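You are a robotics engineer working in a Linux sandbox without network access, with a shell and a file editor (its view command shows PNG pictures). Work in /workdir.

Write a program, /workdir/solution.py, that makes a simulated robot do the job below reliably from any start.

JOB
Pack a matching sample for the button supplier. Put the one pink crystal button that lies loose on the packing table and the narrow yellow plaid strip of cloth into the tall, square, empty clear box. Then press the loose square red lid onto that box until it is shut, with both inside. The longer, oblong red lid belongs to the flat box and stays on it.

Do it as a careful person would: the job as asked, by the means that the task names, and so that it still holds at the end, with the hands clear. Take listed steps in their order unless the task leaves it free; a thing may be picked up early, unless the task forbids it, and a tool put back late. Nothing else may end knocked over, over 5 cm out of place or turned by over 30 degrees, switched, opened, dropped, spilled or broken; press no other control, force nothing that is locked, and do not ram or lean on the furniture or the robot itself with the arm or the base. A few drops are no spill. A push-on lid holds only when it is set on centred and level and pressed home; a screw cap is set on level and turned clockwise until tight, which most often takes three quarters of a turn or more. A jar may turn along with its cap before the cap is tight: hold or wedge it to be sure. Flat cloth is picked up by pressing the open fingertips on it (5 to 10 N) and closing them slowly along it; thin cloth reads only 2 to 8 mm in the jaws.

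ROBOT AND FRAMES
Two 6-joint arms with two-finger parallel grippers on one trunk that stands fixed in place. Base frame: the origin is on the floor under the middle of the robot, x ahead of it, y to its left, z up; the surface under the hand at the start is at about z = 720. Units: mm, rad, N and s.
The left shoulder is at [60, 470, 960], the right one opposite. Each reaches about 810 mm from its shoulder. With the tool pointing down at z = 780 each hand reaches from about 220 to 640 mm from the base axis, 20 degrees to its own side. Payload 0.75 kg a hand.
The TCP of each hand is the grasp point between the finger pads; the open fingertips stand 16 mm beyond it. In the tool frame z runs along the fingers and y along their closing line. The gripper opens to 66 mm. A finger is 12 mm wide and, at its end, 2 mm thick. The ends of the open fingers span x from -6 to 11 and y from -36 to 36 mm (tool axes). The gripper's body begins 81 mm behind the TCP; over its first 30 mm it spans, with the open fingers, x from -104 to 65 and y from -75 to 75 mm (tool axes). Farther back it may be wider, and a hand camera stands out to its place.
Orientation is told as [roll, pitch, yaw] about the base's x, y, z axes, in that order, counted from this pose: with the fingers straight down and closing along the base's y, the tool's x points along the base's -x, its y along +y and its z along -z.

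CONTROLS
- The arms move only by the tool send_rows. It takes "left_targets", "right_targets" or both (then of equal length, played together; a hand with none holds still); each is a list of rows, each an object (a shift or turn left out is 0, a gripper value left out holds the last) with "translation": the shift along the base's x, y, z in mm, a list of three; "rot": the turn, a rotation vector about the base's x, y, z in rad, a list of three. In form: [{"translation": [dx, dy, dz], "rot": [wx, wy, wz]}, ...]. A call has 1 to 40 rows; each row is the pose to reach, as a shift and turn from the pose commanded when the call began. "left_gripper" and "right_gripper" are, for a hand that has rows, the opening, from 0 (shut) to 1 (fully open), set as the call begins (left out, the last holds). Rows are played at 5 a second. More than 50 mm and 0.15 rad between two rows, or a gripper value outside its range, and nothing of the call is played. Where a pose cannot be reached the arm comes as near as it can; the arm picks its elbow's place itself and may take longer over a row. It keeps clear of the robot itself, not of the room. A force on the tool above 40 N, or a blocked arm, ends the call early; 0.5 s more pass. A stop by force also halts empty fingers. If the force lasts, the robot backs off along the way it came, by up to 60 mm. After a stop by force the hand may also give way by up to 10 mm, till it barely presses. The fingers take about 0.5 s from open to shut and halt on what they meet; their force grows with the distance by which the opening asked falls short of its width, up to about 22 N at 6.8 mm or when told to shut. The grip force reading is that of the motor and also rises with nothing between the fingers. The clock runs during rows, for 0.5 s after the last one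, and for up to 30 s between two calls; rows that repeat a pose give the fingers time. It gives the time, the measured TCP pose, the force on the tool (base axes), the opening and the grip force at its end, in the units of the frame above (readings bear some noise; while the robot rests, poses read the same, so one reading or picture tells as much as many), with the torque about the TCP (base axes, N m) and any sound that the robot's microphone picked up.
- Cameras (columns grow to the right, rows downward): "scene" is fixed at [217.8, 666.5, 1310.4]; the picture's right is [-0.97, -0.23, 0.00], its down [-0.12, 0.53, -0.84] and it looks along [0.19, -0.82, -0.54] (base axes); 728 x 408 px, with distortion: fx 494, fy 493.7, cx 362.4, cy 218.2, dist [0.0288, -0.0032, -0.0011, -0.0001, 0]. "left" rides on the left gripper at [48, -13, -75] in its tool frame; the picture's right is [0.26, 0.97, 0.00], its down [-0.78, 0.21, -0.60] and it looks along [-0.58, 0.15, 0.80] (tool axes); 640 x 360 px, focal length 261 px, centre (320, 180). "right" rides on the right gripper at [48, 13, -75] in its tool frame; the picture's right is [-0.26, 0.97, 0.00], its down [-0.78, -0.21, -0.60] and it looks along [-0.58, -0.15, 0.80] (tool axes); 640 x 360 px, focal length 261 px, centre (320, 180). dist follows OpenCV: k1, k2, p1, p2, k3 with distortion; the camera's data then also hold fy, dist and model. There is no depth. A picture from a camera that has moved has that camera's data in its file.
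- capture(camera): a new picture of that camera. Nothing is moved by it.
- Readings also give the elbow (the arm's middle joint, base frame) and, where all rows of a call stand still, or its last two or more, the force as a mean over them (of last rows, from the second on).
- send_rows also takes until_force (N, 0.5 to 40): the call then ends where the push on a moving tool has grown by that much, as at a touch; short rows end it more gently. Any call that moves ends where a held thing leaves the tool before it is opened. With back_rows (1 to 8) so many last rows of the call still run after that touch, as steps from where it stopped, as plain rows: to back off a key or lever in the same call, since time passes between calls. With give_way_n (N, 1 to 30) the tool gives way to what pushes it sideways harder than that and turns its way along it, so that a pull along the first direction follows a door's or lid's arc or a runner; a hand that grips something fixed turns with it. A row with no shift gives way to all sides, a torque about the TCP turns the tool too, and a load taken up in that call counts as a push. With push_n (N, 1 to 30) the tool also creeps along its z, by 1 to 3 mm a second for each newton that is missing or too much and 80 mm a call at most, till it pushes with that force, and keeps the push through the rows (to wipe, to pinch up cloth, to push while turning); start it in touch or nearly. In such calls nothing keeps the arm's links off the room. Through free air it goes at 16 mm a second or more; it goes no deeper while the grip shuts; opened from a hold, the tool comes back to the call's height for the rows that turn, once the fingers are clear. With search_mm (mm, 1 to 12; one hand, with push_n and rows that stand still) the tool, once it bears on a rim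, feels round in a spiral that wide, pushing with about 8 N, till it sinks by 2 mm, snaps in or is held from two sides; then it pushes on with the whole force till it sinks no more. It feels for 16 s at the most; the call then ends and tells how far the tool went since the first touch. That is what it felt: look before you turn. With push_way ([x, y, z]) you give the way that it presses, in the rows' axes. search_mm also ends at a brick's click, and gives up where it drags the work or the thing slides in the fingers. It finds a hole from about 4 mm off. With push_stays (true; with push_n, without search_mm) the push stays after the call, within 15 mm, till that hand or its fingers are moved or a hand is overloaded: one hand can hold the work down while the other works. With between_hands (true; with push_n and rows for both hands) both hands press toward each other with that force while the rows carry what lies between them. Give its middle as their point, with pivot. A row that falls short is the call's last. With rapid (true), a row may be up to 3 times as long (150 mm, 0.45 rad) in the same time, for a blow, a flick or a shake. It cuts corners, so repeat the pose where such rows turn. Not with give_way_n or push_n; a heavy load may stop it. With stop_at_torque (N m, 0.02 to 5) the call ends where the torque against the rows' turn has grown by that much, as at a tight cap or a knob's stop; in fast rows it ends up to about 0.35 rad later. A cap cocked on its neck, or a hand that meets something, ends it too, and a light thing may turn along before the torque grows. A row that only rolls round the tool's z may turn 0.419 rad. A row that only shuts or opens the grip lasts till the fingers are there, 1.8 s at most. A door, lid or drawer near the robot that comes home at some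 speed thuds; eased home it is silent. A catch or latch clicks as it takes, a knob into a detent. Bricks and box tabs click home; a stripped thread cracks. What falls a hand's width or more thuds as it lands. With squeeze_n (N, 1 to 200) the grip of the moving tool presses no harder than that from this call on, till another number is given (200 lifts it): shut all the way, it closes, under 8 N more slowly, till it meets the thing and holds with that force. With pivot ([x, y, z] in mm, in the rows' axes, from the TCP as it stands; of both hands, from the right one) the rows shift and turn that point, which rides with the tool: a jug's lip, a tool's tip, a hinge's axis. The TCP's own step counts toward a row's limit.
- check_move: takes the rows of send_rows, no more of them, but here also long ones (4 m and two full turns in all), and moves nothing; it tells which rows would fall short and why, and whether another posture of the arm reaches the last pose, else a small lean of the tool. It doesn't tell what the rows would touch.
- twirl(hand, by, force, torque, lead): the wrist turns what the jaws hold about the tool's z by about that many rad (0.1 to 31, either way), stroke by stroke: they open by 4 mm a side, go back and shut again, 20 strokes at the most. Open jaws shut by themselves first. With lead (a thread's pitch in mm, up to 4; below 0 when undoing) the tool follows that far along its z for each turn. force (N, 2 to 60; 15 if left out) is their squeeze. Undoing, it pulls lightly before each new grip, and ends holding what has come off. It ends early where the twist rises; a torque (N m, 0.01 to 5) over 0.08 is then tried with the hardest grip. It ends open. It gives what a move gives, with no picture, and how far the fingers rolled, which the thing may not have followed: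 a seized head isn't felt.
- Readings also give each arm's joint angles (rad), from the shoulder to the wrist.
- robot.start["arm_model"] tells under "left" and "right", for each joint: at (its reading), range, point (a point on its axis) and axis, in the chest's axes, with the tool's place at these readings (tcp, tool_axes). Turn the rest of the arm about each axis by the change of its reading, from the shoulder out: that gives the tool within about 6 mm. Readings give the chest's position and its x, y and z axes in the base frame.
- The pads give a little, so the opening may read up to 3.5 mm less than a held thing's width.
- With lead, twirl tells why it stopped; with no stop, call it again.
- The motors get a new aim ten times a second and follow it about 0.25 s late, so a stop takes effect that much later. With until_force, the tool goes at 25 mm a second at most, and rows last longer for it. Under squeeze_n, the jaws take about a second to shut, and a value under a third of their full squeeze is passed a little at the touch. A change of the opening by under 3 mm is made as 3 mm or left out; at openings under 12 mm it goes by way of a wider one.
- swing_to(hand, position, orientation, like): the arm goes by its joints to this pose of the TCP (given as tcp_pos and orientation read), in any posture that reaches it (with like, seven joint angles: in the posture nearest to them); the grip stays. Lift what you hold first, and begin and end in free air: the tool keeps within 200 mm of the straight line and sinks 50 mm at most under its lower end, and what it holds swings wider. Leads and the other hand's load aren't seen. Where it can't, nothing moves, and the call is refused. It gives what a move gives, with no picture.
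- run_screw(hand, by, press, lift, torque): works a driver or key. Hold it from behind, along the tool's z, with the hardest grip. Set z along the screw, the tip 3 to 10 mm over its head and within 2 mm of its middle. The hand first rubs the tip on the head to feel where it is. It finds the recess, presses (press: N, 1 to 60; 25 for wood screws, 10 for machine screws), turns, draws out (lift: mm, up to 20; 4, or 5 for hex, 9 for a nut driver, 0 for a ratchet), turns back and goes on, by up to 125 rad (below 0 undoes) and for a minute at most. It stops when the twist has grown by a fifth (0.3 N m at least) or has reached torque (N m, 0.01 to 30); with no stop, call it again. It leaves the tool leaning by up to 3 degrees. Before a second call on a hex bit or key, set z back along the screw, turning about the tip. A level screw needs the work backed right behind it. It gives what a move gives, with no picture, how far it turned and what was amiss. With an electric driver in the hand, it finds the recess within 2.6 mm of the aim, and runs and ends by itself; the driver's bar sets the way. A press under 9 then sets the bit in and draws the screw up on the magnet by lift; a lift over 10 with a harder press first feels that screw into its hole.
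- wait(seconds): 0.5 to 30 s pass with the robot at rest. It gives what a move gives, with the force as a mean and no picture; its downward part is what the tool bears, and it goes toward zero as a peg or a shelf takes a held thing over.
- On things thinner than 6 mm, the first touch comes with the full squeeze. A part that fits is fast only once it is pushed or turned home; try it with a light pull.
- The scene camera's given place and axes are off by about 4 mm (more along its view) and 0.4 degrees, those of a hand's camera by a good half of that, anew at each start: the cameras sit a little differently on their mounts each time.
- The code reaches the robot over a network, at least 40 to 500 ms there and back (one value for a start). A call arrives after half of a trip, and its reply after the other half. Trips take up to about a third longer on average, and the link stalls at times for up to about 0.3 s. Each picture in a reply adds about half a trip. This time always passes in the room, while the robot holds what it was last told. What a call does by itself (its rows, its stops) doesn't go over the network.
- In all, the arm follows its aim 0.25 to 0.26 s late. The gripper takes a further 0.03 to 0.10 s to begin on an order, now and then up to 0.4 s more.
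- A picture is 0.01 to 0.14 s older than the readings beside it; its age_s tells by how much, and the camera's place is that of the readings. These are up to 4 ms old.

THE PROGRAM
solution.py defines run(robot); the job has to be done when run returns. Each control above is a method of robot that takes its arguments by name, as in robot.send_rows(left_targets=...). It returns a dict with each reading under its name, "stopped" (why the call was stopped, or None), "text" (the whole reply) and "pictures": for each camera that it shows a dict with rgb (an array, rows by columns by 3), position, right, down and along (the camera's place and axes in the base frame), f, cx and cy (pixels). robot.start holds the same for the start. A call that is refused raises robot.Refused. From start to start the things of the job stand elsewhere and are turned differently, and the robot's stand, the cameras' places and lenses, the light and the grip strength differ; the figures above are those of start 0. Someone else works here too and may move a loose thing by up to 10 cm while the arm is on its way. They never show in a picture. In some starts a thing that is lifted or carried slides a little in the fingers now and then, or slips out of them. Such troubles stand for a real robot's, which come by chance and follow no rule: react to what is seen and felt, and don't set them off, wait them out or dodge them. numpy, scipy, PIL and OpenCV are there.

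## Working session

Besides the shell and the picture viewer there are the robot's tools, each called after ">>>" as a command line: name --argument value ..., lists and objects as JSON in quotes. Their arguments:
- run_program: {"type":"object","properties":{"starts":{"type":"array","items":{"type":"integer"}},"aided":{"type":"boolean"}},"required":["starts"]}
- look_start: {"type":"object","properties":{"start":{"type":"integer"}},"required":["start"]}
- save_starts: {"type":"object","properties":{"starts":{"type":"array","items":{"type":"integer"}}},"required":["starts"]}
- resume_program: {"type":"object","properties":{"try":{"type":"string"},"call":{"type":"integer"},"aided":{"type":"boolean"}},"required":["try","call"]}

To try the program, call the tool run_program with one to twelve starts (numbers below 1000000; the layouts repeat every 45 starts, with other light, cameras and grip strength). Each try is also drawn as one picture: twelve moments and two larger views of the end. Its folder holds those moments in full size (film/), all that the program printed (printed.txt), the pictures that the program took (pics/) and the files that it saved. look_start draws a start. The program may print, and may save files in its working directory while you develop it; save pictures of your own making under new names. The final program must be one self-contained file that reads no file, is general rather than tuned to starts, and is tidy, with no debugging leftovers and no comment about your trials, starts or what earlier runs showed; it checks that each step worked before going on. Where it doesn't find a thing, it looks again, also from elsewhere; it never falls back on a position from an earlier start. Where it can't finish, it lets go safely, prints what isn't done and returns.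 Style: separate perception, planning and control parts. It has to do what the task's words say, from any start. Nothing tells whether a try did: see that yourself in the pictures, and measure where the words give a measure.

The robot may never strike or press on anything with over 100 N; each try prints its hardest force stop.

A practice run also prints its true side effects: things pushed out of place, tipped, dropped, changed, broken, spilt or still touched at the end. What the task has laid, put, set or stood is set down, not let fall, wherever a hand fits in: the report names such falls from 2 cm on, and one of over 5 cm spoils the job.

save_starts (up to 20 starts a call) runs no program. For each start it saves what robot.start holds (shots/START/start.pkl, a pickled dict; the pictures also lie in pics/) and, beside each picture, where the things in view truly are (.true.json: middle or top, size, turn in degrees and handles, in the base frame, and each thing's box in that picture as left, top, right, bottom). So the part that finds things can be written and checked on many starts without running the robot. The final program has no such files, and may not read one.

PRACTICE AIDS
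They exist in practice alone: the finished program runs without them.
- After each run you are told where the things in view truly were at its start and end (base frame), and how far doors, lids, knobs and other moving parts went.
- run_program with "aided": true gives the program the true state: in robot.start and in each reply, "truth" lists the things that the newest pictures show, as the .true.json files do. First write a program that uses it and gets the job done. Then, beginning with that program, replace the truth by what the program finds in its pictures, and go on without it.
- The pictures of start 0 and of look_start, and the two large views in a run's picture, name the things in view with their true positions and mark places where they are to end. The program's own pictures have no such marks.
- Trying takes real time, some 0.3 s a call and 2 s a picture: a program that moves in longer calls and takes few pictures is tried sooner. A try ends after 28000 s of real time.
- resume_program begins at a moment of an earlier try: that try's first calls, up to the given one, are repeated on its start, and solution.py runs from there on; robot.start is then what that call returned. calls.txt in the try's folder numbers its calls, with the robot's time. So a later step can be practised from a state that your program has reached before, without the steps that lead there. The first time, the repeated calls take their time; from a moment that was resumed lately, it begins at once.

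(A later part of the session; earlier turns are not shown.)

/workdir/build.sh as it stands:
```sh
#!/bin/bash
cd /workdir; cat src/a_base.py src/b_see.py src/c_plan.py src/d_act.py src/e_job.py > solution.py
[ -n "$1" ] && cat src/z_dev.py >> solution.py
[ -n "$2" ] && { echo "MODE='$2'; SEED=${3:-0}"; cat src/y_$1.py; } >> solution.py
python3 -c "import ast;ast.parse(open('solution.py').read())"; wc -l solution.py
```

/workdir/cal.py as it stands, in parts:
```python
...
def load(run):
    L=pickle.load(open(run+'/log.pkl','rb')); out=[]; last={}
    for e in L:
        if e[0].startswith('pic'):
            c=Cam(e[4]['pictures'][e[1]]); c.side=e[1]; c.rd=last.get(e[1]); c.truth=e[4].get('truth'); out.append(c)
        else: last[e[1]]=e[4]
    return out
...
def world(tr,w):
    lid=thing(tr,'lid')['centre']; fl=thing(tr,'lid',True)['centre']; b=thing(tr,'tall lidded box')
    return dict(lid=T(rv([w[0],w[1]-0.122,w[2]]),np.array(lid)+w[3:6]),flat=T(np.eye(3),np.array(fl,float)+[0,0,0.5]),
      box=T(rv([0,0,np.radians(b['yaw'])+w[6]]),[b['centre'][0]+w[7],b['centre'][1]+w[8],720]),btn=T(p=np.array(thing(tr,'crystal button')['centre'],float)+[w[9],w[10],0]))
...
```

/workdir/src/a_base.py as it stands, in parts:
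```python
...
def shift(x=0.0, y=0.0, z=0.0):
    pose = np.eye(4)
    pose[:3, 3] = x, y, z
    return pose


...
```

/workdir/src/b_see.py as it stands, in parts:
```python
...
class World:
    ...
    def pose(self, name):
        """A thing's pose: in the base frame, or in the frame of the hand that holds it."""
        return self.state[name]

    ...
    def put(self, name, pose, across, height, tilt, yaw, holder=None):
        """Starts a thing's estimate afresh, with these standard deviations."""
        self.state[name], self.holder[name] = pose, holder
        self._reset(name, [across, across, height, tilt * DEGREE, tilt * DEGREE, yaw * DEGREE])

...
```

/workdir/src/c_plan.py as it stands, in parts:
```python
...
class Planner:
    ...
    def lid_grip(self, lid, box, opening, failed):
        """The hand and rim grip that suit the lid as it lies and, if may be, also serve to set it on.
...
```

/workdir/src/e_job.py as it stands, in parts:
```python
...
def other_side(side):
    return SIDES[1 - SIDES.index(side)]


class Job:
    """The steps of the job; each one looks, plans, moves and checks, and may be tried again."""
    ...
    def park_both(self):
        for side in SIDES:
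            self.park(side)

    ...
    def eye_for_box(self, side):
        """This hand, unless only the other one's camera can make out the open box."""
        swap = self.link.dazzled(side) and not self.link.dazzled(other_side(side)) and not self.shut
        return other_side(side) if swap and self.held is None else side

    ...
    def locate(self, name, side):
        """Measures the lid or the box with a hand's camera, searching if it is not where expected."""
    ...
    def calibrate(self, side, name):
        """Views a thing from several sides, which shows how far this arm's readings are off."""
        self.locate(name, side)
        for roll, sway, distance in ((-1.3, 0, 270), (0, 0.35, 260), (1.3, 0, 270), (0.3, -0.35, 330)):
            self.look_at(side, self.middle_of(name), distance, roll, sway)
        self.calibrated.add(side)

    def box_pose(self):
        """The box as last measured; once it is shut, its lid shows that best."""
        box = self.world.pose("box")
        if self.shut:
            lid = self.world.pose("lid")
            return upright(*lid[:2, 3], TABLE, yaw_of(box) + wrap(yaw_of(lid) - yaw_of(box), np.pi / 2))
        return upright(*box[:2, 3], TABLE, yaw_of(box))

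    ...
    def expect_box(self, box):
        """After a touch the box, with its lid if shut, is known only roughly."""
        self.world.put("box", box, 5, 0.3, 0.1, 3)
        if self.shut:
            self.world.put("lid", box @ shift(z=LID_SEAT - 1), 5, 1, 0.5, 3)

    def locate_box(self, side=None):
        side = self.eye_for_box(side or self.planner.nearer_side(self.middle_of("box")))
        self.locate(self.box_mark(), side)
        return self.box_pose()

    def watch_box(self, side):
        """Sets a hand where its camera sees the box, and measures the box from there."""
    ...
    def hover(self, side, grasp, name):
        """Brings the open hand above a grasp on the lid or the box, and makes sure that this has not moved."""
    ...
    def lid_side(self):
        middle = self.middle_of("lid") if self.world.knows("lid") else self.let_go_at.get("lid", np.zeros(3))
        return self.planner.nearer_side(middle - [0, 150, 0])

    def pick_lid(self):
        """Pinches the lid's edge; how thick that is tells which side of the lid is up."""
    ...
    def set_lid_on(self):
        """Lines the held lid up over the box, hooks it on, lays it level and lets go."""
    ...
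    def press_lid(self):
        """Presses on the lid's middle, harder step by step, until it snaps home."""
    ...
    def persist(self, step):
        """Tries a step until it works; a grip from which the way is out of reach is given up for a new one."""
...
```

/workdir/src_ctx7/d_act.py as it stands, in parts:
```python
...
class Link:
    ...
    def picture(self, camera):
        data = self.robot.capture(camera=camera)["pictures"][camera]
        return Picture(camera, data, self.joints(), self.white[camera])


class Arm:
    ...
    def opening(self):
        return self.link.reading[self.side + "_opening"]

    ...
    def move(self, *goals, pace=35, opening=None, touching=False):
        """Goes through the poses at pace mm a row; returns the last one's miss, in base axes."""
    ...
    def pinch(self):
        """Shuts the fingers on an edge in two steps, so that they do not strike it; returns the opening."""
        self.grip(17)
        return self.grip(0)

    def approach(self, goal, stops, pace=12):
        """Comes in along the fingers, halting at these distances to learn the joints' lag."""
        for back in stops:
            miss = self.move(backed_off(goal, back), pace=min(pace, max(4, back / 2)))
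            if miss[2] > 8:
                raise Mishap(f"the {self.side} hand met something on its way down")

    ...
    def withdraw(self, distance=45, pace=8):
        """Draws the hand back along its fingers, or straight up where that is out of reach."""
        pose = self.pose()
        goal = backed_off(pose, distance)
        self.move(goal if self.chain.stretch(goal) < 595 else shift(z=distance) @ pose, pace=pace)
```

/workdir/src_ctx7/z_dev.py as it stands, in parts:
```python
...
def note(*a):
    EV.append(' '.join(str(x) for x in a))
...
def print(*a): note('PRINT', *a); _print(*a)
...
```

>>> run_program --starts '[78,85,121,126,91,47,48,49,51,52,53,54]' --aided true

```text
start 78: the program ran to its end; ended at 329 s after 211 calls; force stops 0; side effects: none; picture: runs/044_start78/film.png
truly, at the start (base frame, mm): crystal button middle [390.0, 89.0, 723.0], turned 54.0 degrees; tall lidded box middle [531.0, 50.0, 766.0], turned 71.0 degrees; plaid strip middle [476.0, 247.0, 721.0], its own corners [[433.0, 273.0, 721.0], [466.0, 204.0, 724.0], [501.0, 218.0, 721.0], [495.0, 254.0, 721.0]], 100% lying open; lid middle [447.0, -130.0, 791.0], turned -90.0 degrees; lid middle [490.0, -120.0, 779.0], turned 0.0 degrees; flat button box middle [490.0, -120.0, 750.0], turned 0.0 degrees; square tub middle [640.0, -280.0, 754.0], turned -90.0 degrees
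truly, at the end (base frame, mm): tall lidded box middle [529.0, 46.0, 766.0], turned 71.0 degrees; lid middle [491.0, -120.0, 779.0], turned 0.0 degrees; flat button box middle [491.0, -120.0, 750.0], turned 0.0 degrees; narrow zip bag middle [631.0, 375.0, 722.0], its own corners [[591.0, 405.0, 721.0], [587.0, 351.0, 722.0], [667.0, 345.0, 723.0], [671.0, 400.0, 721.0]], 100% lying open; lilac crystal button middle [602.0, 237.0, 723.0], turned -6.0 degrees
Done: the box is packed and shut.

start 85: the program ran to its end; ended at 362 s after 212 calls; force stops 0; side effects: none; picture: runs/044_start85/film.png
truly, at the start (base frame, mm): crystal button middle [405.0, 64.0, 723.0], turned -1.0 degrees; tall lidded box middle [518.0, 89.0, 766.0], turned -82.0 degrees; plaid strip middle [476.0, 247.0, 721.0], its own corners [[433.0, 273.0, 721.0], [466.0, 204.0, 724.0], [501.0, 218.0, 721.0], [495.0, 254.0, 721.0]], 100% lying open; lid middle [447.0, -130.0, 791.0], turned -90.0 degrees; lid middle [490.0, -120.0, 779.0], turned 0.0 degrees; flat button box middle [490.0, -120.0, 750.0], turned 0.0 degrees; lilac crystal button middle [602.0, 237.0, 723.0], turned -6.0 degrees; lilac crystal button middle [614.0, 212.0, 723.0], turned 26.0 degrees; lilac crystal button middle [616.0, 230.0, 723.0], turned 5.0 degrees; lilac crystal button middle [617.0, 247.0, 723.0], turned -76.0 degrees; lilac crystal button middle [628.0, 218.0, 723.0], turned 86.0 degrees; small zip bag middle [634.0, 237.0, 724.0], its own corners [[582.0, 246.0, 725.0], [606.0, 192.0, 725.0], [687.0, 228.0, 722.0], [662.0, 282.0, 721.0]], 100% lying open; lilac crystal button middle [631.0, 251.0, 723.0], turned -36.0 degrees; lilac crystal button middle [636.0, 237.0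, 723.0], turned -86.0 degrees; lilac crystal button middle [645.0, 225.0, 723.0], turned -28.0 degrees; narrow zip bag middle [631.0, 375.0, 722.0], its own corners [[591.0, 405.0, 721.0], [587.0, 351.0, 722.0], [667.0, 345.0, 723.0], [671.0, 400.0, 721.0]], 100% lying open
truly, at the end (base frame, mm): crystal button middle [515.0, 79.0, 727.0], turned -15.0 degrees; tall lidded box middle [515.0, 80.0, 766.0], turned -82.0 degrees; plaid strip middle [506.0, 79.0, 728.0], its own corners [[479.0, 107.0, 725.0], [473.0, 62.0, 726.0], [509.0, 49.0, 725.0], [528.0, 81.0, 729.0]], 100% lying open; narrow zip bag of seven lilac buttons middle [554.0, 438.0, 735.0], its own corners [[507.0, 461.0, 730.0], [510.0, 409.0, 729.0], [603.0, 414.0, 738.0], [599.0, 467.0, 739.0]], 100% lying open; oblong tub middle [552.0, 493.0, 745.0], turned -87.0 degrees; narrow zip bag of lilac buttons and one blue middle [558.0, 438.0, 727.0], its own corners [[606.0, 414.0, 729.0], [603.0, 467.0, 729.0], [510.0, 462.0, 726.0], [513.0, 409.0, 725.0]], 100% lying open; lilac crystal button middle [587.0, 426.0, 727.0], turned -25.0 degrees; lid middle [491.0, -120.0, 779.0], turned 0.0 degrees; lid middle [515.0, 80.0, 813.0], turned 98.0 degrees; flat button box middle [491.0, -120.0, 750.0], turned 0.0 degrees
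Trying again: the box was hemmed in.
Done: the box is packed and shut.

start 121: the program ran to its end; ended at 361 s after 230 calls; force stops 0; side effects: none; picture: runs/044_start121/film.png
truly, at the start (base frame, mm): crystal button middle [214.0, 114.0, 723.0], turned -47.0 degrees; tall lidded box middle [494.0, 84.0, 766.0], turned -44.0 degrees; plaid strip middle [426.0, 247.0, 721.0], its own corners [[383.0, 273.0, 721.0], [416.0, 204.0, 724.0], [451.0, 218.0, 721.0], [445.0, 254.0, 721.0]], 100% lying open; lid middle [397.0, -130.0, 791.0], turned -90.0 degrees; lid middle [440.0, -120.0, 779.0], turned 0.0 degrees; flat button box middle [440.0, -120.0, 750.0], turned 0.0 degrees; square tub middle [590.0, -280.0, 754.0], turned -90.0 degrees
truly, at the end (base frame, mm): tall lidded box middle [499.0, 80.0, 766.0], turned -45.0 degrees; lilac crystal button middle [475.0, 434.0, 728.0], turned 84.0 degrees; lilac crystal button middle [474.0, 449.0, 728.0], turned 55.0 degrees; lilac crystal button middle [484.0, 424.0, 729.0], turned 42.0 degrees; lilac crystal button middle [489.0, 437.0, 729.0], turned -66.0 degrees; lilac crystal button middle [488.0, 450.0, 730.0], turned 84.0 degrees; crystal button middle [473.0, 484.0, 727.0], turned -24.0 degrees; lilac crystal button middle [498.0, 426.0, 732.0], turned -13.0 degrees; narrow zip bag of seven lilac buttons middle [504.0, 438.0, 735.0], its own corners [[457.0, 461.0, 730.0], [460.0, 409.0, 729.0], [553.0, 414.0, 738.0], [549.0, 467.0, 739.0]], 100% lying open; lilac crystal button middle [501.0, 445.0, 732.0], turned -43.0 degrees; crystal button middle [474.0, 499.0, 727.0], turned -37.0 degrees; lilac crystal button middle [501.0, 480.0, 733.0], turned -53.0 degrees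; crystal button middle [491.0, 484.0, 727.0], turned 5.0 degrees; lilac crystal button middle [507.0, 432.0, 727.0], turned -59.0 degrees; narrow zip bag of eight lilac buttons middle [500.0, 492.0, 734.0], its own corners [[547.0, 468.0, 728.0], [544.0, 521.0, 729.0], [452.0, 516.0, 738.0], [455.0, 463.0, 737.0]], 100% lying open; lilac crystal button middle [499.0, 494.0, 733.0], turned -33.0 degrees
Trying again: the right hand was stopped: stopped in row 16 (right hand): the held thing left the tool; the commanded pose is now the measured one.
Done: the box is packed and shut.

start 126: the program ran to its end; ended at 352 s after 211 calls; force stops 0; side effects: none; picture: runs/044_start126/film.png
truly, at the start (base frame, mm): crystal button middle [208.0, 107.0, 723.0], turned -152.0 degrees; tall lidded box middle [524.0, 92.0, 766.0], turned -68.0 degrees; plaid strip middle [426.0, 247.0, 721.0], its own corners [[383.0, 273.0, 721.0], [416.0, 204.0, 724.0], [451.0, 218.0, 721.0], [445.0, 254.0, 721.0]], 100% lying open; lid middle [397.0, -130.0, 791.0], turned -90.0 degrees; lid middle [440.0, -120.0, 779.0], turned 0.0 degrees; flat button box middle [440.0, -120.0, 750.0], turned 0.0 degrees
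truly, at the end (base frame, mm): tall lidded box middle [524.0, 89.0, 766.0], turned -68.0 degrees; lilac crystal button middle [475.0, 434.0, 728.0], turned 84.0 degrees; lilac crystal button middle [474.0, 449.0, 728.0], turned 55.0 degrees; lilac crystal button middle [484.0, 424.0, 729.0], turned 42.0 degrees; lilac crystal button middle [489.0, 437.0, 729.0], turned -66.0 degrees; crystal button middle [473.0, 484.0, 727.0], turned -24.0 degrees; lilac crystal button middle [488.0, 450.0, 730.0], turned 84.0 degrees; lilac crystal button middle [498.0, 426.0, 732.0], turned -13.0 degrees; narrow zip bag of seven lilac buttons middle [504.0, 438.0, 735.0], its own corners [[457.0, 461.0, 730.0], [460.0, 409.0, 729.0], [553.0, 414.0, 738.0], [549.0, 467.0, 739.0]], 100% lying open; crystal button middle [474.0, 499.0, 727.0], turned -37.0 degrees; lilac crystal button middle [501.0, 445.0, 732.0], turned -43.0 degrees; lilac crystal button middle [501.0, 480.0, 733.0], turned -53.0 degrees; crystal button middle [491.0, 484.0, 727.0], turned 5.0 degrees; lilac crystal button middle [507.0, 432.0, 727.0], turned -59.0 degrees; narrow zip bag of eight lilac buttons middle [500.0, 492.0, 734.0], its own corners [[547.0, 468.0, 728.0], [544.0, 521.0, 729.0], [452.0, 516.0, 738.0], [455.0, 463.0, 737.0]], 100% lying open; lilac crystal button middle [499.0, 494.0, 733.0], turned -33.0 degrees
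Done: the box is packed and shut.

start 91: the program ran to its end; ended at 330 s after 191 calls; force stops 0; side effects: none; picture: runs/044_start91/film.png
truly, at the start (base frame, mm): crystal button middle [213.0, 145.0, 723.0], turned -116.0 degrees; tall lidded box middle [440.0, 90.0, 766.0], turned 141.0 degrees; plaid strip middle [426.0, 297.0, 721.0], its own corners [[383.0, 323.0, 721.0], [416.0, 254.0, 724.0], [451.0, 268.0, 721.0], [445.0, 304.0, 721.0]], 100% lying open; lid middle [397.0, -80.0, 791.0], turned -90.0 degrees; lid middle [440.0, -70.0, 779.0], turned 0.0 degrees; lilac crystal button middle [564.0, 261.0, 723.0], turned 26.0 degrees; lilac crystal button middle [553.0, 287.0, 723.0], turned -6.0 degrees; lilac crystal button middle [566.0, 280.0, 723.0], turned 4.0 degrees; flat button box middle [440.0, -70.0, 750.0], turned 0.0 degrees; lilac crystal button middle [578.0, 268.0, 723.0], turned 86.0 degrees; lilac crystal button middle [567.0, 296.0, 723.0], turned -76.0 degrees; small zip bag middle [584.0, 287.0, 724.0], its own corners [[532.0, 296.0, 725.0], [556.0, 242.0, 725.0], [637.0, 277.0, 722.0], [612.0, 332.0, 721.0]], 100% lying open; lilac crystal button middle [586.0, 287.0, 723.0], turned -86.0 degrees; lilac crystal button middle [596.0, 275.0, 723.0], turned -28.0 degrees; lilac crystal button middle [581.0, 301.0, 723.0], turned -36.0 degrees; lilac crystal button middle [484.0, 474.0, 729.0], turned 42.0 degrees
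truly, at the end (base frame, mm): tall lidded box middle [446.0, 84.0, 766.0], turned 141.0 degrees; lilac crystal button middle [475.0, 484.0, 728.0], turned 84.0 degrees; lilac crystal button middle [484.0, 474.0, 729.0], turned 42.0 degrees; lilac crystal button middle [474.0, 499.0, 728.0], turned 55.0 degrees; lilac crystal button middle [489.0, 487.0, 729.0], turned -66.0 degrees; lilac crystal button middle [498.0, 476.0, 732.0], turned -13.0 degrees; lilac crystal button middle [488.0, 500.0, 730.0], turned 84.0 degrees; narrow zip bag of seven lilac buttons middle [504.0, 488.0, 735.0], its own corners [[457.0, 511.0, 730.0], [460.0, 459.0, 729.0], [553.0, 464.0, 738.0], [549.0, 517.0, 739.0]], 100% lying open; lilac crystal button middle [501.0, 495.0, 732.0], turned -43.0 degrees; lilac crystal button middle [507.0, 482.0, 727.0], turned -59.0 degrees; narrow zip bag of lilac buttons and one blue middle [508.0, 488.0, 727.0], its own corners [[556.0, 464.0, 729.0], [553.0, 517.0, 729.0], [460.0, 512.0, 726.0], [463.0, 459.0, 725.0]], 100% lying open; lilac crystal button middle [501.0, 530.0, 733.0], turned -53.0 degrees; crystal button middle [491.0, 534.0, 727.0], turned 5.0 degrees; crystal button middle [509.0, 502.0, 727.0], turned 48.0 degrees; narrow zip bag of eight lilac buttons middle [500.0, 542.0, 734.0], its own corners [[547.0, 518.0, 728.0], [544.0, 571.0, 729.0], [452.0, 566.0, 738.0], [455.0, 513.0, 737.0]], 100% lying open; lilac crystal button middle [521.0, 479.0, 727.0], turned 77.0 degrees
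Done: the box is packed and shut.

start 47: the program ran to its end; ended at 324 s after 206 calls; force stops 0; side effects: none; picture: runs/044_start47/film.png
truly, at the start (base frame, mm): crystal button middle [335.0, 68.0, 723.0], turned 110.0 degrees; tall lidded box middle [521.0, 65.0, 766.0], turned 4.0 degrees; plaid strip middle [426.0, 247.0, 721.0], its own corners [[383.0, 273.0, 721.0], [416.0, 204.0, 724.0], [451.0, 218.0, 721.0], [445.0, 254.0, 721.0]], 100% lying open; lid middle [397.0, -130.0, 791.0], turned -90.0 degrees; lid middle [440.0, -120.0, 779.0], turned 0.0 degrees; flat button box middle [440.0, -120.0, 750.0], turned 0.0 degrees; square tub middle [590.0, -280.0, 754.0], turned -90.0 degrees
truly, at the end (base frame, mm): tall lidded box middle [520.0, 62.0, 766.0], turned 4.0 degrees; lilac crystal button middle [475.0, 434.0, 728.0], turned 84.0 degrees; lilac crystal button middle [474.0, 449.0, 728.0], turned 55.0 degrees; lilac crystal button middle [484.0, 424.0, 729.0], turned 42.0 degrees; lilac crystal button middle [489.0, 437.0, 729.0], turned -66.0 degrees; crystal button middle [473.0, 484.0, 727.0], turned -24.0 degrees; lilac crystal button middle [488.0, 450.0, 730.0], turned 84.0 degrees; lilac crystal button middle [498.0, 426.0, 732.0], turned -13.0 degrees; narrow zip bag of seven lilac buttons middle [504.0, 438.0, 735.0], its own corners [[457.0, 461.0, 730.0], [460.0, 409.0, 729.0], [553.0, 414.0, 738.0], [549.0, 467.0, 739.0]], 100% lying open; crystal button middle [474.0, 499.0, 727.0], turned -37.0 degrees; lilac crystal button middle [501.0, 445.0, 732.0], turned -43.0 degrees; lilac crystal button middle [501.0, 480.0, 733.0], turned -53.0 degrees; crystal button middle [491.0, 484.0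, 727.0], turned 5.0 degrees; lilac crystal button middle [507.0, 432.0, 727.0], turned -59.0 degrees; narrow zip bag of eight lilac buttons middle [500.0, 492.0, 734.0], its own corners [[547.0, 468.0, 728.0], [544.0, 521.0, 729.0], [452.0, 516.0, 738.0], [455.0, 463.0, 737.0]], 100% lying open; lilac crystal button middle [499.0, 494.0, 733.0], turned -33.0 degrees
Done: the box is packed and shut.

start 48: the program ran to its end; ended at 428 s after 261 calls; force stops 0; side effects: none; picture: runs/044_start48/film.png
truly, at the start (base frame, mm): crystal button middle [449.0, 107.0, 723.0], turned 98.0 degrees; tall lidded box middle [366.0, -21.0, 766.0], turned 67.0 degrees; plaid strip middle [426.0, 197.0, 721.0], its own corners [[383.0, 223.0, 721.0], [416.0, 154.0, 724.0], [451.0, 168.0, 721.0], [445.0, 204.0, 721.0]], 100% lying open; lid middle [397.0, -180.0, 791.0], turned -90.0 degrees; lid middle [440.0, -170.0, 779.0], turned 0.0 degrees; flat button box middle [440.0, -170.0, 750.0], turned 0.0 degrees; lilac crystal button middle [553.0, 187.0, 723.0], turned -6.0 degrees; lilac crystal button middle [564.0, 161.0, 723.0], turned 26.0 degrees; lilac crystal button middle [566.0, 180.0, 723.0], turned 4.0 degrees; lilac crystal button middle [578.0, 168.0, 723.0], turned 86.0 degrees; lilac crystal button middle [567.0, 196.0, 723.0], turned -76.0 degrees; small zip bag middle [584.0, 187.0, 724.0], its own corners [[532.0, 196.0, 725.0], [556.0, 142.0, 725.0], [637.0, 177.0, 722.0], [612.0, 232.0, 721.0]], 100% lying open; lilac crystal button middle [586.0, 187.0, 723.0], turned -86.0 degrees; lilac crystal button middle [581.0, 201.0, 723.0], turned -36.0 degrees; lilac crystal button middle [595.0, 175.0, 723.0], turned -28.0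 degrees; lilac crystal button middle [484.0, 374.0, 729.0], turned 42.0 degrees
truly, at the end (base frame, mm): tall lidded box middle [371.0, -21.0, 766.0], turned 67.0 degrees; plaid strip middle [367.0, -30.0, 728.0], its own corners [[333.0, -7.0, 724.0], [342.0, -60.0, 726.0], [381.0, -57.0, 724.0], [386.0, -22.0, 730.0]], 100% lying open; lilac crystal button middle [474.0, 399.0, 728.0], turned 55.0 degrees; lilac crystal button middle [475.0, 384.0, 728.0], turned 84.0 degrees; crystal button middle [473.0, 434.0, 727.0], turned -24.0 degrees; crystal button middle [474.0, 449.0, 727.0], turned -37.0 degrees; lilac crystal button middle [484.0, 374.0, 729.0], turned 42.0 degrees; lilac crystal button middle [488.0, 400.0, 730.0], turned 84.0 degrees; lilac crystal button middle [489.0, 387.0, 729.0], turned -66.0 degrees; lilac crystal button middle [472.0, 484.0, 728.0], turned -72.0 degrees; lilac crystal button middle [498.0, 376.0, 732.0], turned -13.0 degrees; narrow zip bag of seven lilac buttons middle [504.0, 388.0, 735.0], its own corners [[457.0, 411.0, 730.0], [460.0, 359.0, 729.0], [553.0, 364.0, 738.0], [549.0, 417.0, 739.0]], 100% lying open; crystal button middle [491.0, 434.0, 727.0], turned 5.0 degrees; lilac crystal button middle [501.0, 395.0, 732.0], turned -43.0 degrees; lilac crystal button middle [501.0, 430.0, 733.0], turned -53.0 degrees; narrow zip bag of eight lilac buttons middle [500.0, 442.0, 734.0], its own corners [[547.0, 418.0, 728.0], [544.0, 471.0, 729.0], [452.0, 466.0, 738.0], [455.0, 413.0, 737.0]], 100% lying open
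Trying again: the right hand was stopped: stopped in row 14 (right hand): the held thing left the tool; the commanded pose is now the measured one.
Trying again: the lid is not in the fingers.
Trying again: the left hand was stopped: stopped in row 5 (left hand): the held thing left the tool; the commanded pose is now the measured one.
Done: the box is packed and shut.

start 49: the program ran to its end; ended at 289 s after 188 calls; force stops 0; side effects: none; picture: runs/044_start49/film.png
truly, at the start (base frame, mm): crystal button middle [377.0, 161.0, 723.0], turned 41.0 degrees; tall lidded box middle [524.0, 120.0, 766.0], turned -178.0 degrees; plaid strip middle [426.0, 247.0, 721.0], its own corners [[383.0, 273.0, 721.0], [416.0, 204.0, 724.0], [451.0, 218.0, 721.0], [445.0, 254.0, 721.0]], 100% lying open; lid middle [397.0, -130.0, 791.0], turned -90.0 degrees; lid middle [440.0, -120.0, 779.0], turned 0.0 degrees; flat button box middle [440.0, -120.0, 750.0], turned 0.0 degrees; lilac crystal button middle [553.0, 237.0, 723.0], turned -6.0 degrees; lilac crystal button middle [564.0, 211.0, 723.0], turned 26.0 degrees; lilac crystal button middle [566.0, 230.0, 723.0], turned 4.0 degrees; lilac crystal button middle [567.0, 246.0, 723.0], turned -76.0 degrees; lilac crystal button middle [578.0, 218.0, 723.0], turned 86.0 degrees; small zip bag middle [584.0, 237.0, 724.0], its own corners [[532.0, 246.0, 725.0], [556.0, 192.0, 725.0], [637.0, 227.0, 722.0], [612.0, 282.0, 721.0]], 100% lying open; lilac crystal button middle [581.0, 251.0, 723.0], turned -36.0 degrees; lilac crystal button middle [586.0, 237.0, 723.0], turned -86.0 degrees; lilac crystal button middle [595.0, 225.0, 723.0], turned -28.0 degrees; lilac crystal button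 middle [484.0, 424.0, 729.0], turned 42.0 degrees
truly, at the end (base frame, mm): tall lidded box middle [531.0, 119.0, 766.0], turned -179.0 degrees; lilac crystal button middle [475.0, 434.0, 728.0], turned 84.0 degrees; lilac crystal button middle [474.0, 449.0, 728.0], turned 55.0 degrees; lilac crystal button middle [484.0, 424.0, 729.0], turned 42.0 degrees; lilac crystal button middle [489.0, 437.0, 729.0], turned -66.0 degrees; lilac crystal button middle [488.0, 450.0, 730.0], turned 84.0 degrees; crystal button middle [473.0, 484.0, 727.0], turned -24.0 degrees; lilac crystal button middle [498.0, 426.0, 732.0], turned -13.0 degrees; narrow zip bag of seven lilac buttons middle [504.0, 438.0, 735.0], its own corners [[457.0, 461.0, 730.0], [460.0, 409.0, 729.0], [553.0, 414.0, 738.0], [549.0, 467.0, 739.0]], 100% lying open; crystal button middle [474.0, 499.0, 727.0], turned -37.0 degrees; lilac crystal button middle [501.0, 445.0, 732.0], turned -43.0 degrees; lilac crystal button middle [501.0, 480.0, 733.0], turned -53.0 degrees; crystal button middle [491.0, 484.0, 727.0], turned 5.0 degrees; lilac crystal button middle [507.0, 432.0, 727.0], turned -59.0 degrees; narrow zip bag of eight lilac buttons middle [500.0, 492.0, 734.0], its own corners [[547.0, 468.0, 728.0], [544.0, 521.0, 729.0], [452.0, 516.0, 738.0], [455.0, 463.0, 737.0]], 100% lying open; lilac crystal button middle [499.0, 494.0, 733.0], turned -33.0 degrees
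Done: the box is packed and shut.

start 51: the program ran to its end; ended at 338 s after 189 calls; force stops 0; side effects: none; picture: runs/044_start51/film.png
truly, at the start (base frame, mm): crystal button middle [389.0, 148.0, 723.0], turned -116.0 degrees; tall lidded box middle [527.0, -24.0, 766.0], turned -157.0 degrees; plaid strip middle [426.0, 197.0, 721.0], its own corners [[383.0, 223.0, 721.0], [416.0, 154.0, 724.0], [451.0, 168.0, 721.0], [445.0, 204.0, 721.0]], 100% lying open; lid middle [397.0, -180.0, 791.0], turned -90.0 degrees; lid middle [440.0, -170.0, 779.0], turned 0.0 degrees; flat button box middle [440.0, -170.0, 750.0], turned 0.0 degrees
truly, at the end (base frame, mm): tall lidded box middle [523.0, -19.0, 766.0], turned -157.0 degrees; plaid strip middle [509.0, -14.0, 727.0], its own corners [[480.0, 13.0, 725.0], [477.0, -27.0, 726.0], [512.0, -44.0, 725.0], [533.0, -15.0, 733.0]], 100% lying open; lid middle [441.0, -170.0, 779.0], turned 0.0 degrees; flat button box middle [441.0, -170.0, 750.0], turned 0.0 degrees; square tub middle [590.0, -330.0, 754.0], turned -90.0 degrees; narrow zip bag middle [581.0, 325.0, 722.0], its own corners [[541.0, 355.0, 721.0], [537.0, 300.0, 722.0], [617.0, 295.0, 723.0], [621.0, 350.0, 721.0]], 100% lying open; lilac crystal button middle [553.0, 187.0, 723.0], turned -6.0 degrees; medium zip bag middle [625.0, 339.0, 721.0], its own corners [[587.0, 295.0, 720.0], [653.0, 289.0, 722.0], [662.0, 380.0, 720.0], [597.0, 387.0, 720.0]], 100% lying open
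Done: the box is packed and shut.

start 52: the program ran to its end; ended at 364 s after 214 calls; force stops 0; side effects: none; picture: runs/044_start52/film.png
truly, at the start (base frame, mm): crystal button middle [397.0, 56.0, 723.0], turned -106.0 degrees; tall lidded box middle [501.0, 70.0, 766.0], turned -6.0 degrees; plaid strip middle [426.0, 197.0, 721.0], its own corners [[383.0, 223.0, 721.0], [416.0, 154.0, 724.0], [451.0, 168.0, 721.0], [445.0, 204.0, 721.0]], 100% lying open; lid middle [397.0, -180.0, 791.0], turned -90.0 degrees; lid middle [440.0, -170.0, 779.0], turned 0.0 degrees; lilac crystal button middle [552.0, 187.0, 723.0], turned -6.0 degrees; lilac crystal button middle [564.0, 162.0, 723.0], turned 26.0 degrees; lilac crystal button middle [566.0, 180.0, 723.0], turned 5.0 degrees; lilac crystal button middle [567.0, 197.0, 723.0], turned -76.0 degrees; lilac crystal button middle [578.0, 168.0, 723.0], turned 86.0 degrees; small zip bag middle [584.0, 187.0, 724.0], its own corners [[532.0, 196.0, 725.0], [556.0, 142.0, 725.0], [637.0, 178.0, 722.0], [612.0, 232.0, 721.0]], 100% lying open; flat button box middle [440.0, -170.0, 750.0], turned 0.0 degrees; lilac crystal button middle [581.0, 201.0, 723.0], turned -36.0 degrees; lilac crystal button middle [586.0, 187.0, 723.0], turned -86.0 degrees; lilac crystal button middle [595.0, 175.0, 723.0], turned -28.0 degrees; lilac crystal button middle [475.0, 384.0, 728.0], turned 84.0 degrees
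truly, at the end (base frame, mm): tall lidded box middle [510.0, 66.0, 766.0], turned -7.0 degrees; oblong tub middle [502.0, 443.0, 745.0], turned -87.0 degrees; lid middle [440.0, -170.0, 779.0], turned 0.0 degrees; flat button box middle [440.0, -170.0, 750.0], turned 0.0 degrees; narrow zip bag middle [581.0, 325.0, 722.0], its own corners [[541.0, 355.0, 721.0], [537.0, 301.0, 722.0], [617.0, 295.0, 723.0], [621.0, 350.0, 721.0]], 100% lying open; square tub middle [590.0, -330.0, 754.0], turned -90.0 degrees; lid middle [510.0, 66.0, 811.0], turned 173.0 degrees; lilac crystal button middle [552.0, 187.0, 723.0], turned -6.0 degrees; medium zip bag middle [625.0, 339.0, 721.0], its own corners [[587.0, 296.0, 720.0], [653.0, 289.0, 722.0], [662.0, 380.0, 720.0], [597.0, 387.0, 720.0]], 100% lying open; lilac crystal button middle [567.0, 197.0, 723.0], turned -76.0 degrees; medium zip bag middle [633.0, 354.0, 725.0], its own corners [[597.0, 309.0, 725.0], [663.0, 305.0, 724.0], [669.0, 397.0, 727.0], [603.0, 401.0, 728.0]], 100% lying open; medium zip bag middle [636.0, 374.0, 723.0], its own corners [[602.0, 327.0, 723.0], [668.0, 326.0, 720.0], [670.0, 418.0, 724.0], [604.0, 419.0, 725.0]], 100% lying open; medium zip bag middle [637.0, 399.0, 722.0], its own corners [[605.0, 351.0, 722.0], [671.0, 352.0, 721.0], [669.0, 444.0, 722.0], [603.0, 443.0, 722.0]], 100% lying open
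Trying again: the box was hemmed in.
Done: the box is packed and shut.

start 53: the program ran to its end; ended at 283 s after 189 calls; force stops 0; side effects: none; picture: runs/044_start53/film.png
truly, at the start (base frame, mm): crystal button middle [374.0, 159.0, 723.0], turned -132.0 degrees; tall lidded box middle [572.0, 40.0, 766.0], turned -56.0 degrees; plaid strip middle [426.0, 247.0, 721.0], its own corners [[383.0, 273.0, 721.0], [416.0, 204.0, 724.0], [451.0, 218.0, 721.0], [445.0, 254.0, 721.0]], 100% lying open; lid middle [397.0, -130.0, 791.0], turned -90.0 degrees; lid middle [440.0, -120.0, 779.0], turned 0.0 degrees; flat button box middle [440.0, -120.0, 750.0], turned 0.0 degrees; lilac crystal button middle [564.0, 212.0, 723.0], turned 26.0 degrees; lilac crystal button middle [552.0, 237.0, 723.0], turned -6.0 degrees; square tub middle [590.0, -280.0, 754.0], turned -90.0 degrees; lilac crystal button middle [566.0, 230.0, 723.0], turned 5.0 degrees; lilac crystal button middle [578.0, 218.0, 723.0], turned 86.0 degrees; lilac crystal button middle [567.0, 247.0, 723.0], turned -76.0 degrees; small zip bag middle [584.0, 237.0, 724.0], its own corners [[532.0, 246.0, 725.0], [556.0, 192.0, 725.0], [637.0, 228.0, 722.0], [612.0, 282.0, 721.0]], 100% lying open; lilac crystal button middle [586.0, 237.0, 723.0], turned -86.0 degrees; lilac crystal button middle [581.0, 251.0, 723.0], turned -36.0 degrees; lilac crystal button middle [595.0, 225.0, 723.0], turned -28.0 degrees
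truly, at the end (base frame, mm): tall lidded box middle [576.0, 45.0, 766.0], turned -55.0 degrees; lilac crystal button middle [475.0, 434.0, 728.0], turned 84.0 degrees; lilac crystal button middle [474.0, 449.0, 728.0], turned 55.0 degrees; lilac crystal button middle [484.0, 424.0, 729.0], turned 42.0 degrees; lilac crystal button middle [489.0, 437.0, 729.0], turned -66.0 degrees; lilac crystal button middle [488.0, 450.0, 730.0], turned 84.0 degrees; lilac crystal button middle [498.0, 426.0, 732.0], turned -13.0 degrees; crystal button middle [473.0, 484.0, 727.0], turned -24.0 degrees; narrow zip bag of seven lilac buttons middle [504.0, 438.0, 735.0], its own corners [[457.0, 461.0, 730.0], [460.0, 409.0, 729.0], [553.0, 414.0, 738.0], [549.0, 467.0, 739.0]], 100% lying open; lilac crystal button middle [501.0, 445.0, 732.0], turned -43.0 degrees; crystal button middle [474.0, 499.0, 727.0], turned -37.0 degrees; lilac crystal button middle [501.0, 480.0, 733.0], turned -53.0 degrees; lilac crystal button middle [507.0, 432.0, 727.0], turned -59.0 degrees; crystal button middle [491.0, 484.0, 727.0], turned 5.0 degrees; narrow zip bag of lilac buttons and one blue middle [508.0, 438.0, 727.0], its own corners [[556.0, 414.0, 729.0], [553.0, 467.0, 729.0], [460.0, 462.0, 726.0], [463.0, 409.0, 725.0]], 100% lying open; narrow zip bag of eight lilac buttons middle [500.0, 492.0, 734.0], its own corners [[547.0, 468.0, 728.0], [544.0, 521.0, 729.0], [452.0, 516.0, 738.0], [455.0, 463.0, 737.0]], 100% lying open
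Done: the box is packed and shut.

start 54: the program ran to its end; ended at 276 s after 172 calls; force stops 0; side effects: none; picture: runs/044_start54/film.png
truly, at the start (base frame, mm): crystal button middle [346.0, 253.0, 723.0], turned -25.0 degrees; tall lidded box middle [329.0, 31.0, 766.0], turned 53.0 degrees; plaid strip middle [426.0, 247.0, 721.0], its own corners [[383.0, 273.0, 721.0], [416.0, 204.0, 724.0], [451.0, 218.0, 721.0], [445.0, 254.0, 721.0]], 100% lying open; lid middle [397.0, -130.0, 791.0], turned -90.0 degrees; lid middle [440.0, -120.0, 779.0], turned 0.0 degrees; flat button box middle [440.0, -120.0, 750.0], turned 0.0 degrees; square tub middle [590.0, -280.0, 754.0], turned -90.0 degrees; lilac crystal button middle [564.0, 211.0, 723.0], turned 26.0 degrees; lilac crystal button middle [553.0, 237.0, 723.0], turned -6.0 degrees; lilac crystal button middle [566.0, 230.0, 723.0], turned 4.0 degrees; lilac crystal button middle [578.0, 218.0, 723.0], turned 86.0 degrees; lilac crystal button middle [567.0, 246.0, 723.0], turned -76.0 degrees; small zip bag middle [584.0, 237.0, 724.0], its own corners [[532.0, 246.0, 725.0], [556.0, 192.0, 725.0], [637.0, 227.0, 722.0], [612.0, 282.0, 721.0]], 100% lying open; lilac crystal button middle [586.0, 237.0, 723.0], turned -86.0 degrees; lilac crystal button middle [581.0, 251.0, 723.0], turned -36.0 degrees; lilac crystal button middle [595.0, 225.0, 723.0], turned -28.0 degrees
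truly, at the end (base frame, mm): tall lidded box middle [316.0, 43.0, 766.0], turned 53.0 degrees; lilac crystal button middle [475.0, 434.0, 728.0], turned 84.0 degrees; lilac crystal button middle [484.0, 424.0, 729.0], turned 42.0 degrees; lilac crystal button middle [489.0, 437.0, 729.0], turned -66.0 degrees; lilac crystal button middle [498.0, 426.0, 732.0], turned -13.0 degrees; narrow zip bag of seven lilac buttons middle [504.0, 438.0, 735.0], its own corners [[457.0, 461.0, 730.0], [460.0, 409.0, 729.0], [553.0, 414.0, 738.0], [549.0, 467.0, 739.0]], 100% lying open; lilac crystal button middle [507.0, 432.0, 727.0], turned -59.0 degrees; narrow zip bag of eight lilac buttons middle [500.0, 492.0, 734.0], its own corners [[547.0, 468.0, 728.0], [544.0, 521.0, 729.0], [452.0, 516.0, 738.0], [455.0, 463.0, 737.0]], 100% lying open; oblong tub middle [502.0, 492.0, 745.0], turned -87.0 degrees; narrow zip bag of lilac buttons and one blue middle [508.0, 438.0, 727.0], its own corners [[556.0, 414.0, 729.0], [553.0, 467.0, 729.0], [460.0, 462.0, 726.0], [463.0, 409.0, 725.0]], 100% lying open; narrow zip bag of blue buttons middle [503.0, 492.0, 727.0], its own corners [[455.0, 516.0, 729.0], [458.0, 463.0, 729.0], [551.0, 469.0, 726.0], [548.0, 521.0, 726.0]], 100% lying open; lilac crystal button middle [521.0, 429.0, 727.0], turned 77.0 degrees; lilac crystal button middle [516.0, 493.0, 730.0], turned 74.0 degrees; lilac crystal button middle [516.0, 507.0, 730.0], turned -64.0 degrees; lilac crystal button middle [538.0, 426.0, 727.0], turned -25.0 degrees; lilac crystal button middle [538.0, 442.0, 727.0], turned -63.0 degrees
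Done: the box is packed and shut.
```

```bash
cd /workdir && cat > t63.py <<'E'
import pickle,glob,sys,numpy as np
for d in sorted(sum([glob.glob('runs/'+a) for a in sys.argv[1:]],[])):
    try: L=pickle.load(open(d+'/log.pkl','rb'))
    except Exception: continue
    out=[];box=None
    for i,(k,kw,r) in enumerate(L):
        if k=='send' and 'snap' in str(r.get('heard')):
            s='left' if 'left_targets' in kw else 'right'
            out.append(f"SNAP#{i}(F{r[s+'_force'][2]:.0f})")
        if k=='cap':
            for t in r['truth']:
                if t['name']=='tall lidded box': box=t
            for t in r['truth']:
                if t['name']=='lid' and t['size'][0]<150 and 805<t['centre'][2]<822 and box and np.hypot(t['centre'][0]-box['centre'][0],t['centre'][1]-box['centre'][1])<10:
                    o=f"{t['centre'][2]:.0f}/t{t['tilt']}/dy{(t['yaw']-box['yaw']+45)%90-45:.0f}"
                    if not out or out[-1]!=o: out.append(o)
                    last=t
    print(d[5:],*out)
print(last)
E
python3 t63.py '041*' '044*' | cut -c1-200
```

```text
041_start46 813/t0/dy0 SNAP#165(F13) 811/t0/dy0
041_start50 SNAP#154(F1) 813/t0/dy0
041_start57 SNAP#319(F-7) 813/t0/dy1
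041_start63 SNAP#186(F-11) 813/t0/dy-1 813/t0/dy0
041_start70 813/t0/dy0 SNAP#165(F15) 811/t0/dy0
041_start76 SNAP#193(F-7) 813/t0/dy0
041_start81 SNAP#284(F5) 813/t0/dy0
041_start88 813/t0/dy0 SNAP#190(F18) 811/t0/dy0
044_start121 SNAP#199(F-8) 813/t0/dy0
044_start126 813/t0/dy0 SNAP#185(F16) 811/t0/dy0
044_start47 SNAP#174(F-8) 813/t0/dy0
044_start48 SNAP#231(F-6) 813/t0/dy0
044_start49 SNAP#157(F-8) 813/t0/dy1
044_start51 SNAP#157(F-9) 813/t0/dy0
044_start52 813/t0/dy0 SNAP#190(F15) 811/t0/dy0
044_start53 SNAP#157(F2) 813/t0/dy0
044_start54 813/t0/dy0 SNAP#167(F12) 811/t0/dy0
044_start78 SNAP#180(F-8) 813/t0/dy0
044_start85 SNAP#181(F-9) 813/t0/dy0
044_start91 SNAP#159(F-9) 813/t0/dy0
{'name': 'lid', 'centre': [446.0, 84.0, 813.0], 'size': [125.0, 125.0, 17.0], 'yaw': 141.0, 'tilt': 0, 'foot_top_z': [804.0, 821.0]}
```

```bash
cd /workdir && python3 t63.py '02[5-9]*' '03[0-9]*' | cut -c1-100 | awk '{$1=""; gsub(/#[0-9]+/,""); gsub(/\(F-?[0-9]+\)/,""); gsub(/\/dy-?[0-9]/,""); print}' | sort | uniq -c | sort -rn | head; grep -n -A32 "== set_lid_on" runs/044_start91/events.txt | cut -c1-130 | tail -n 28; python3 - <<'E'
import pickle
for d,i in (('044_start91',159),('044_start52',190)):
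    L=pickle.load(open(f'/workdir/runs/{d}/log.pkl','rb'))
    print(repr(L[i][2]['heard']), L[i][2]['text'][:200].replace('\n',' | '), [l for l in L[i][2]['text'].split('\n') if 'snap' in l])
E
```

```text
     15  813/t0 SNAP 811/t0
     13 
     12  SNAP 813/t0
      5  SNAP 813/t0 813/t0
      3  813/t0 SNAP 811/t0 811/t0
      1  SNAP 813/t0 813/t0 813/t0
      1  817/t6 813/t0 SNAP 811/t0
      1  816/t5
      1  813/t0 SNAP 813/t0 813/t0
      1  'lid', 'centre': [376.0, -16.0, 811.0], 'size': [125.0, 125.0, 17.0], 'yaw': -84.0, 'tilt':
173-  see #154 left lid:0.86/0.73/2 obl:0.89/0.63/0 box:0.91/0.69/0 box[294.2  32.5 719.9] y52 t0.0 T[296.0, 37.0, 766.0] y142.0 t
174-  mv #155 r [263.4 -24.1 837.1] miss [-2.2 -1.8 -0.8] op 10.8 F [-7.3, -15.3, -0.6] str 463 
175-  mv #156 r [263.4 -24.1 827.1] miss [2.4 1.1 2. ] op 10.8 F [-4.4, -10.4, 2.7] str 461 
176-  mv #157 r [259.7   7.8 816.5] miss [-1.  -2.4  0.1] op 10.8 F [-8.5, -22.7, 3.0] str 534 touch
177-  grip r 22 -> 21.6
178-   !! snap None
179-  mv #159 r [257.6   9.3 861.4] miss [-2.2 -1.5 -3. ] op 21.8 F [-1.6, -3.5, -9.1] str 544 
180-  see #160 left lid:1.00/0.88/1 obl:1.00/0.73/1 box:0.94/0.27/1 box[290.4  52.9 720. ] y53 t0.0 T[292.0, 59.0, 766.0] y144.0 t
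181-  mv #161 l [ 290.  400. 1000.] miss [ 2.6 -5.7  1.1] op 65.5 F [-9.0, 5.3, -6.4] str 355 
182-  mv #162 r [ 250.7   -0.6 1004.6] miss [1.  0.6 3.3] op 66.0 F [-1.7, -4.7, -9.3] str 575 
183-  see #163 right lid:1.00/1.00/1 obl:0.95/0.95/3 box:- lid[290.7  51.8 811.6] y-127 t0.3 T[292.0, 58.0, 813.0] y144.0 t0
184-== press_lid #163 t=283.2
185-  mv #164 r [290.7  51.8 857.5] miss [-2.3 -2.1 -2.6] op 0.0 F [-11.4, -27.2, -0.8] str 572 
186-  mv #165 r [290.7  51.8 827.5] miss [2.1 1.4 1.4] op 0.0 F [2.7, 5.3, 4.9] str 567 
187-  mv #166 r [290.7  51.8 807.5] miss [ 1.   1.8 10.2] op 0.0 F [2.1, 3.0, 15.5] str 565 touch
188-  mv #167 r [290.7  51.8 857.5] miss [-3.5 -0.2 -2.1] op 0.0 F [-1.8, -2.8, -9.1] str 572 
189-== recover #167 t=291.3
190-== restore_box #167 t=291.3
191-  mv #168 r [ 290. -400. 1000.] miss [ 6.4 -2.9  7.4] op 65.8 F [13.3, 4.3, 4.1] str 355 
192-  mv #169 l [ 244.6  101.  1005.3] miss [ 0.2 -0.6 -4.6] op 65.5 F [-6.4, 14.8, -6.3] str 493 
193-  see #170 left lid:1.00/0.99/1 obl:1.00/1.00/0 box:- lid[290.8  51.5 813. ] y-127 t1.0 T[292.0, 58.0, 813.0] y144.0 t0
194-== slide_box #170 t=297.1
195-  mv #171 l [ 244.8  100.8 1006.8] miss [-0.9 -1.3  0.6] op 65.5 F [-1.1, -0.1, -9.0] str 494 
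196-  see #172 left lid:1.00/1.00/1 obl:1.00/1.00/0 box:- lid[290.7  51.6 813.3] y-127 t1.2 T[292.0, 58.0, 813.0] y144.0 t0
197-  mv #173 l [246.7  84.6 861.5] miss [-0.1  2.1  0.5] op 32.4 F [1.4, -2.3, 6.1] str 441 
198-  see #174 left lid:1.00/0.31/1 obl:- box:-
199-  mv #175 l [246.7  84.6 844.5] miss [-0.3  0.7  1.1] op 32.4 F [0.6, -3.6, 6.6] str 437 
200-  mv #176 l [246.7  84.6 825.5] miss [-0.4  1.1  0.5] op 32.4 F [2.4, -3.4, 6.1] str 433 
'snap' time_s: 275.5 | left_tcp_pos: [226.8, 290.1, 948.7] | left_orientation: [0.023, -0.616, -1.504] | left_force: [3.9, -1.8, -1.5] | left_moment: [0.05, 0.07, -0.06] | left_opening: 65.5 | left_finger_force: 0.1 | lef ['heard: snap']
'snap' time_s: 321.2 | left_tcp_pos: [300.5, 382.8, 1019.6] | left_orientation: [-0.094, -0.056, -0.009] | left_force: [4.9, -1.0, -3.7] | left_moment: [-0.12, -0.18, -0.01] | left_opening: 65.8 | left_finger_force: 0.1 ['heard: snap']
```

```bash
cd /workdir && cat > src/y_pull.py <<'E'

# ---- practice only: after the lid is laid on, lift it by its rim to see whether the box comes along
def lift_test(job, tag):
    side = 'right'; arm = job.arms[side]; job.locate('lid', side); box = job.box_pose(); lid = job.world.pose('lid')
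    side, grip = job.planner.lid_grip(lid, box, 33, np.zeros(3)); arm = job.arms[side]
    job.watch_box(other_side(side)); job.hover(side, job.world.pose('lid') @ grip, 'lid'); lid = job.world.pose('lid')
    arm.approach(lid @ grip, (25, 9)); arm.move(lid @ grip @ shift(z=-0.5), pace=4, touching=True); o = arm.pinch(); p = arm.pose()
    arm.move(shift(z=25) @ p, pace=4); job.link.picture(other_side(side))
    note('PULL', tag, 'op', o, arm.opening(), 'heard', job.link.heard, 'lid', TRUTH['lid']['centre'], TRUTH['lid']['tilt'], 'box', TRUTH['box']['centre'], TRUTH['box']['tilt'])
    arm.move(shift(z=1) @ p, pace=4, touching=True); arm.grip(24); arm.withdraw(); job.expect_box(box); job.world.put('lid', lid, 5, 2, 2, 3)
def _run(robot):
    job = Job(robot); job.packed = {'button', 'strip'}
    job.calibrate('right', 'lid'); job.calibrate('left', 'lid'); job.calibrate(job.eye_for_box('left'), 'box'); job.locate_box('right'); job.box_home = job.box_pose()
    job.loose = {'button': None, 'strip': None}
    def lay():
        job.locate('lid', job.lid_side()); job.pick_lid(); job.link.heard = ''; job.set_lid_on()
    job.persist(lay)
    lift_test(job, 'laid'); job.locate('lid', 'right'); job.link.heard = ''
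    job.press_lid(); note('PULL pressed', job.link.heard)
    lift_test(job, 'pressed'); job.park_both()
E
./build.sh pull x 0
```

```text
2105 solution.py
```

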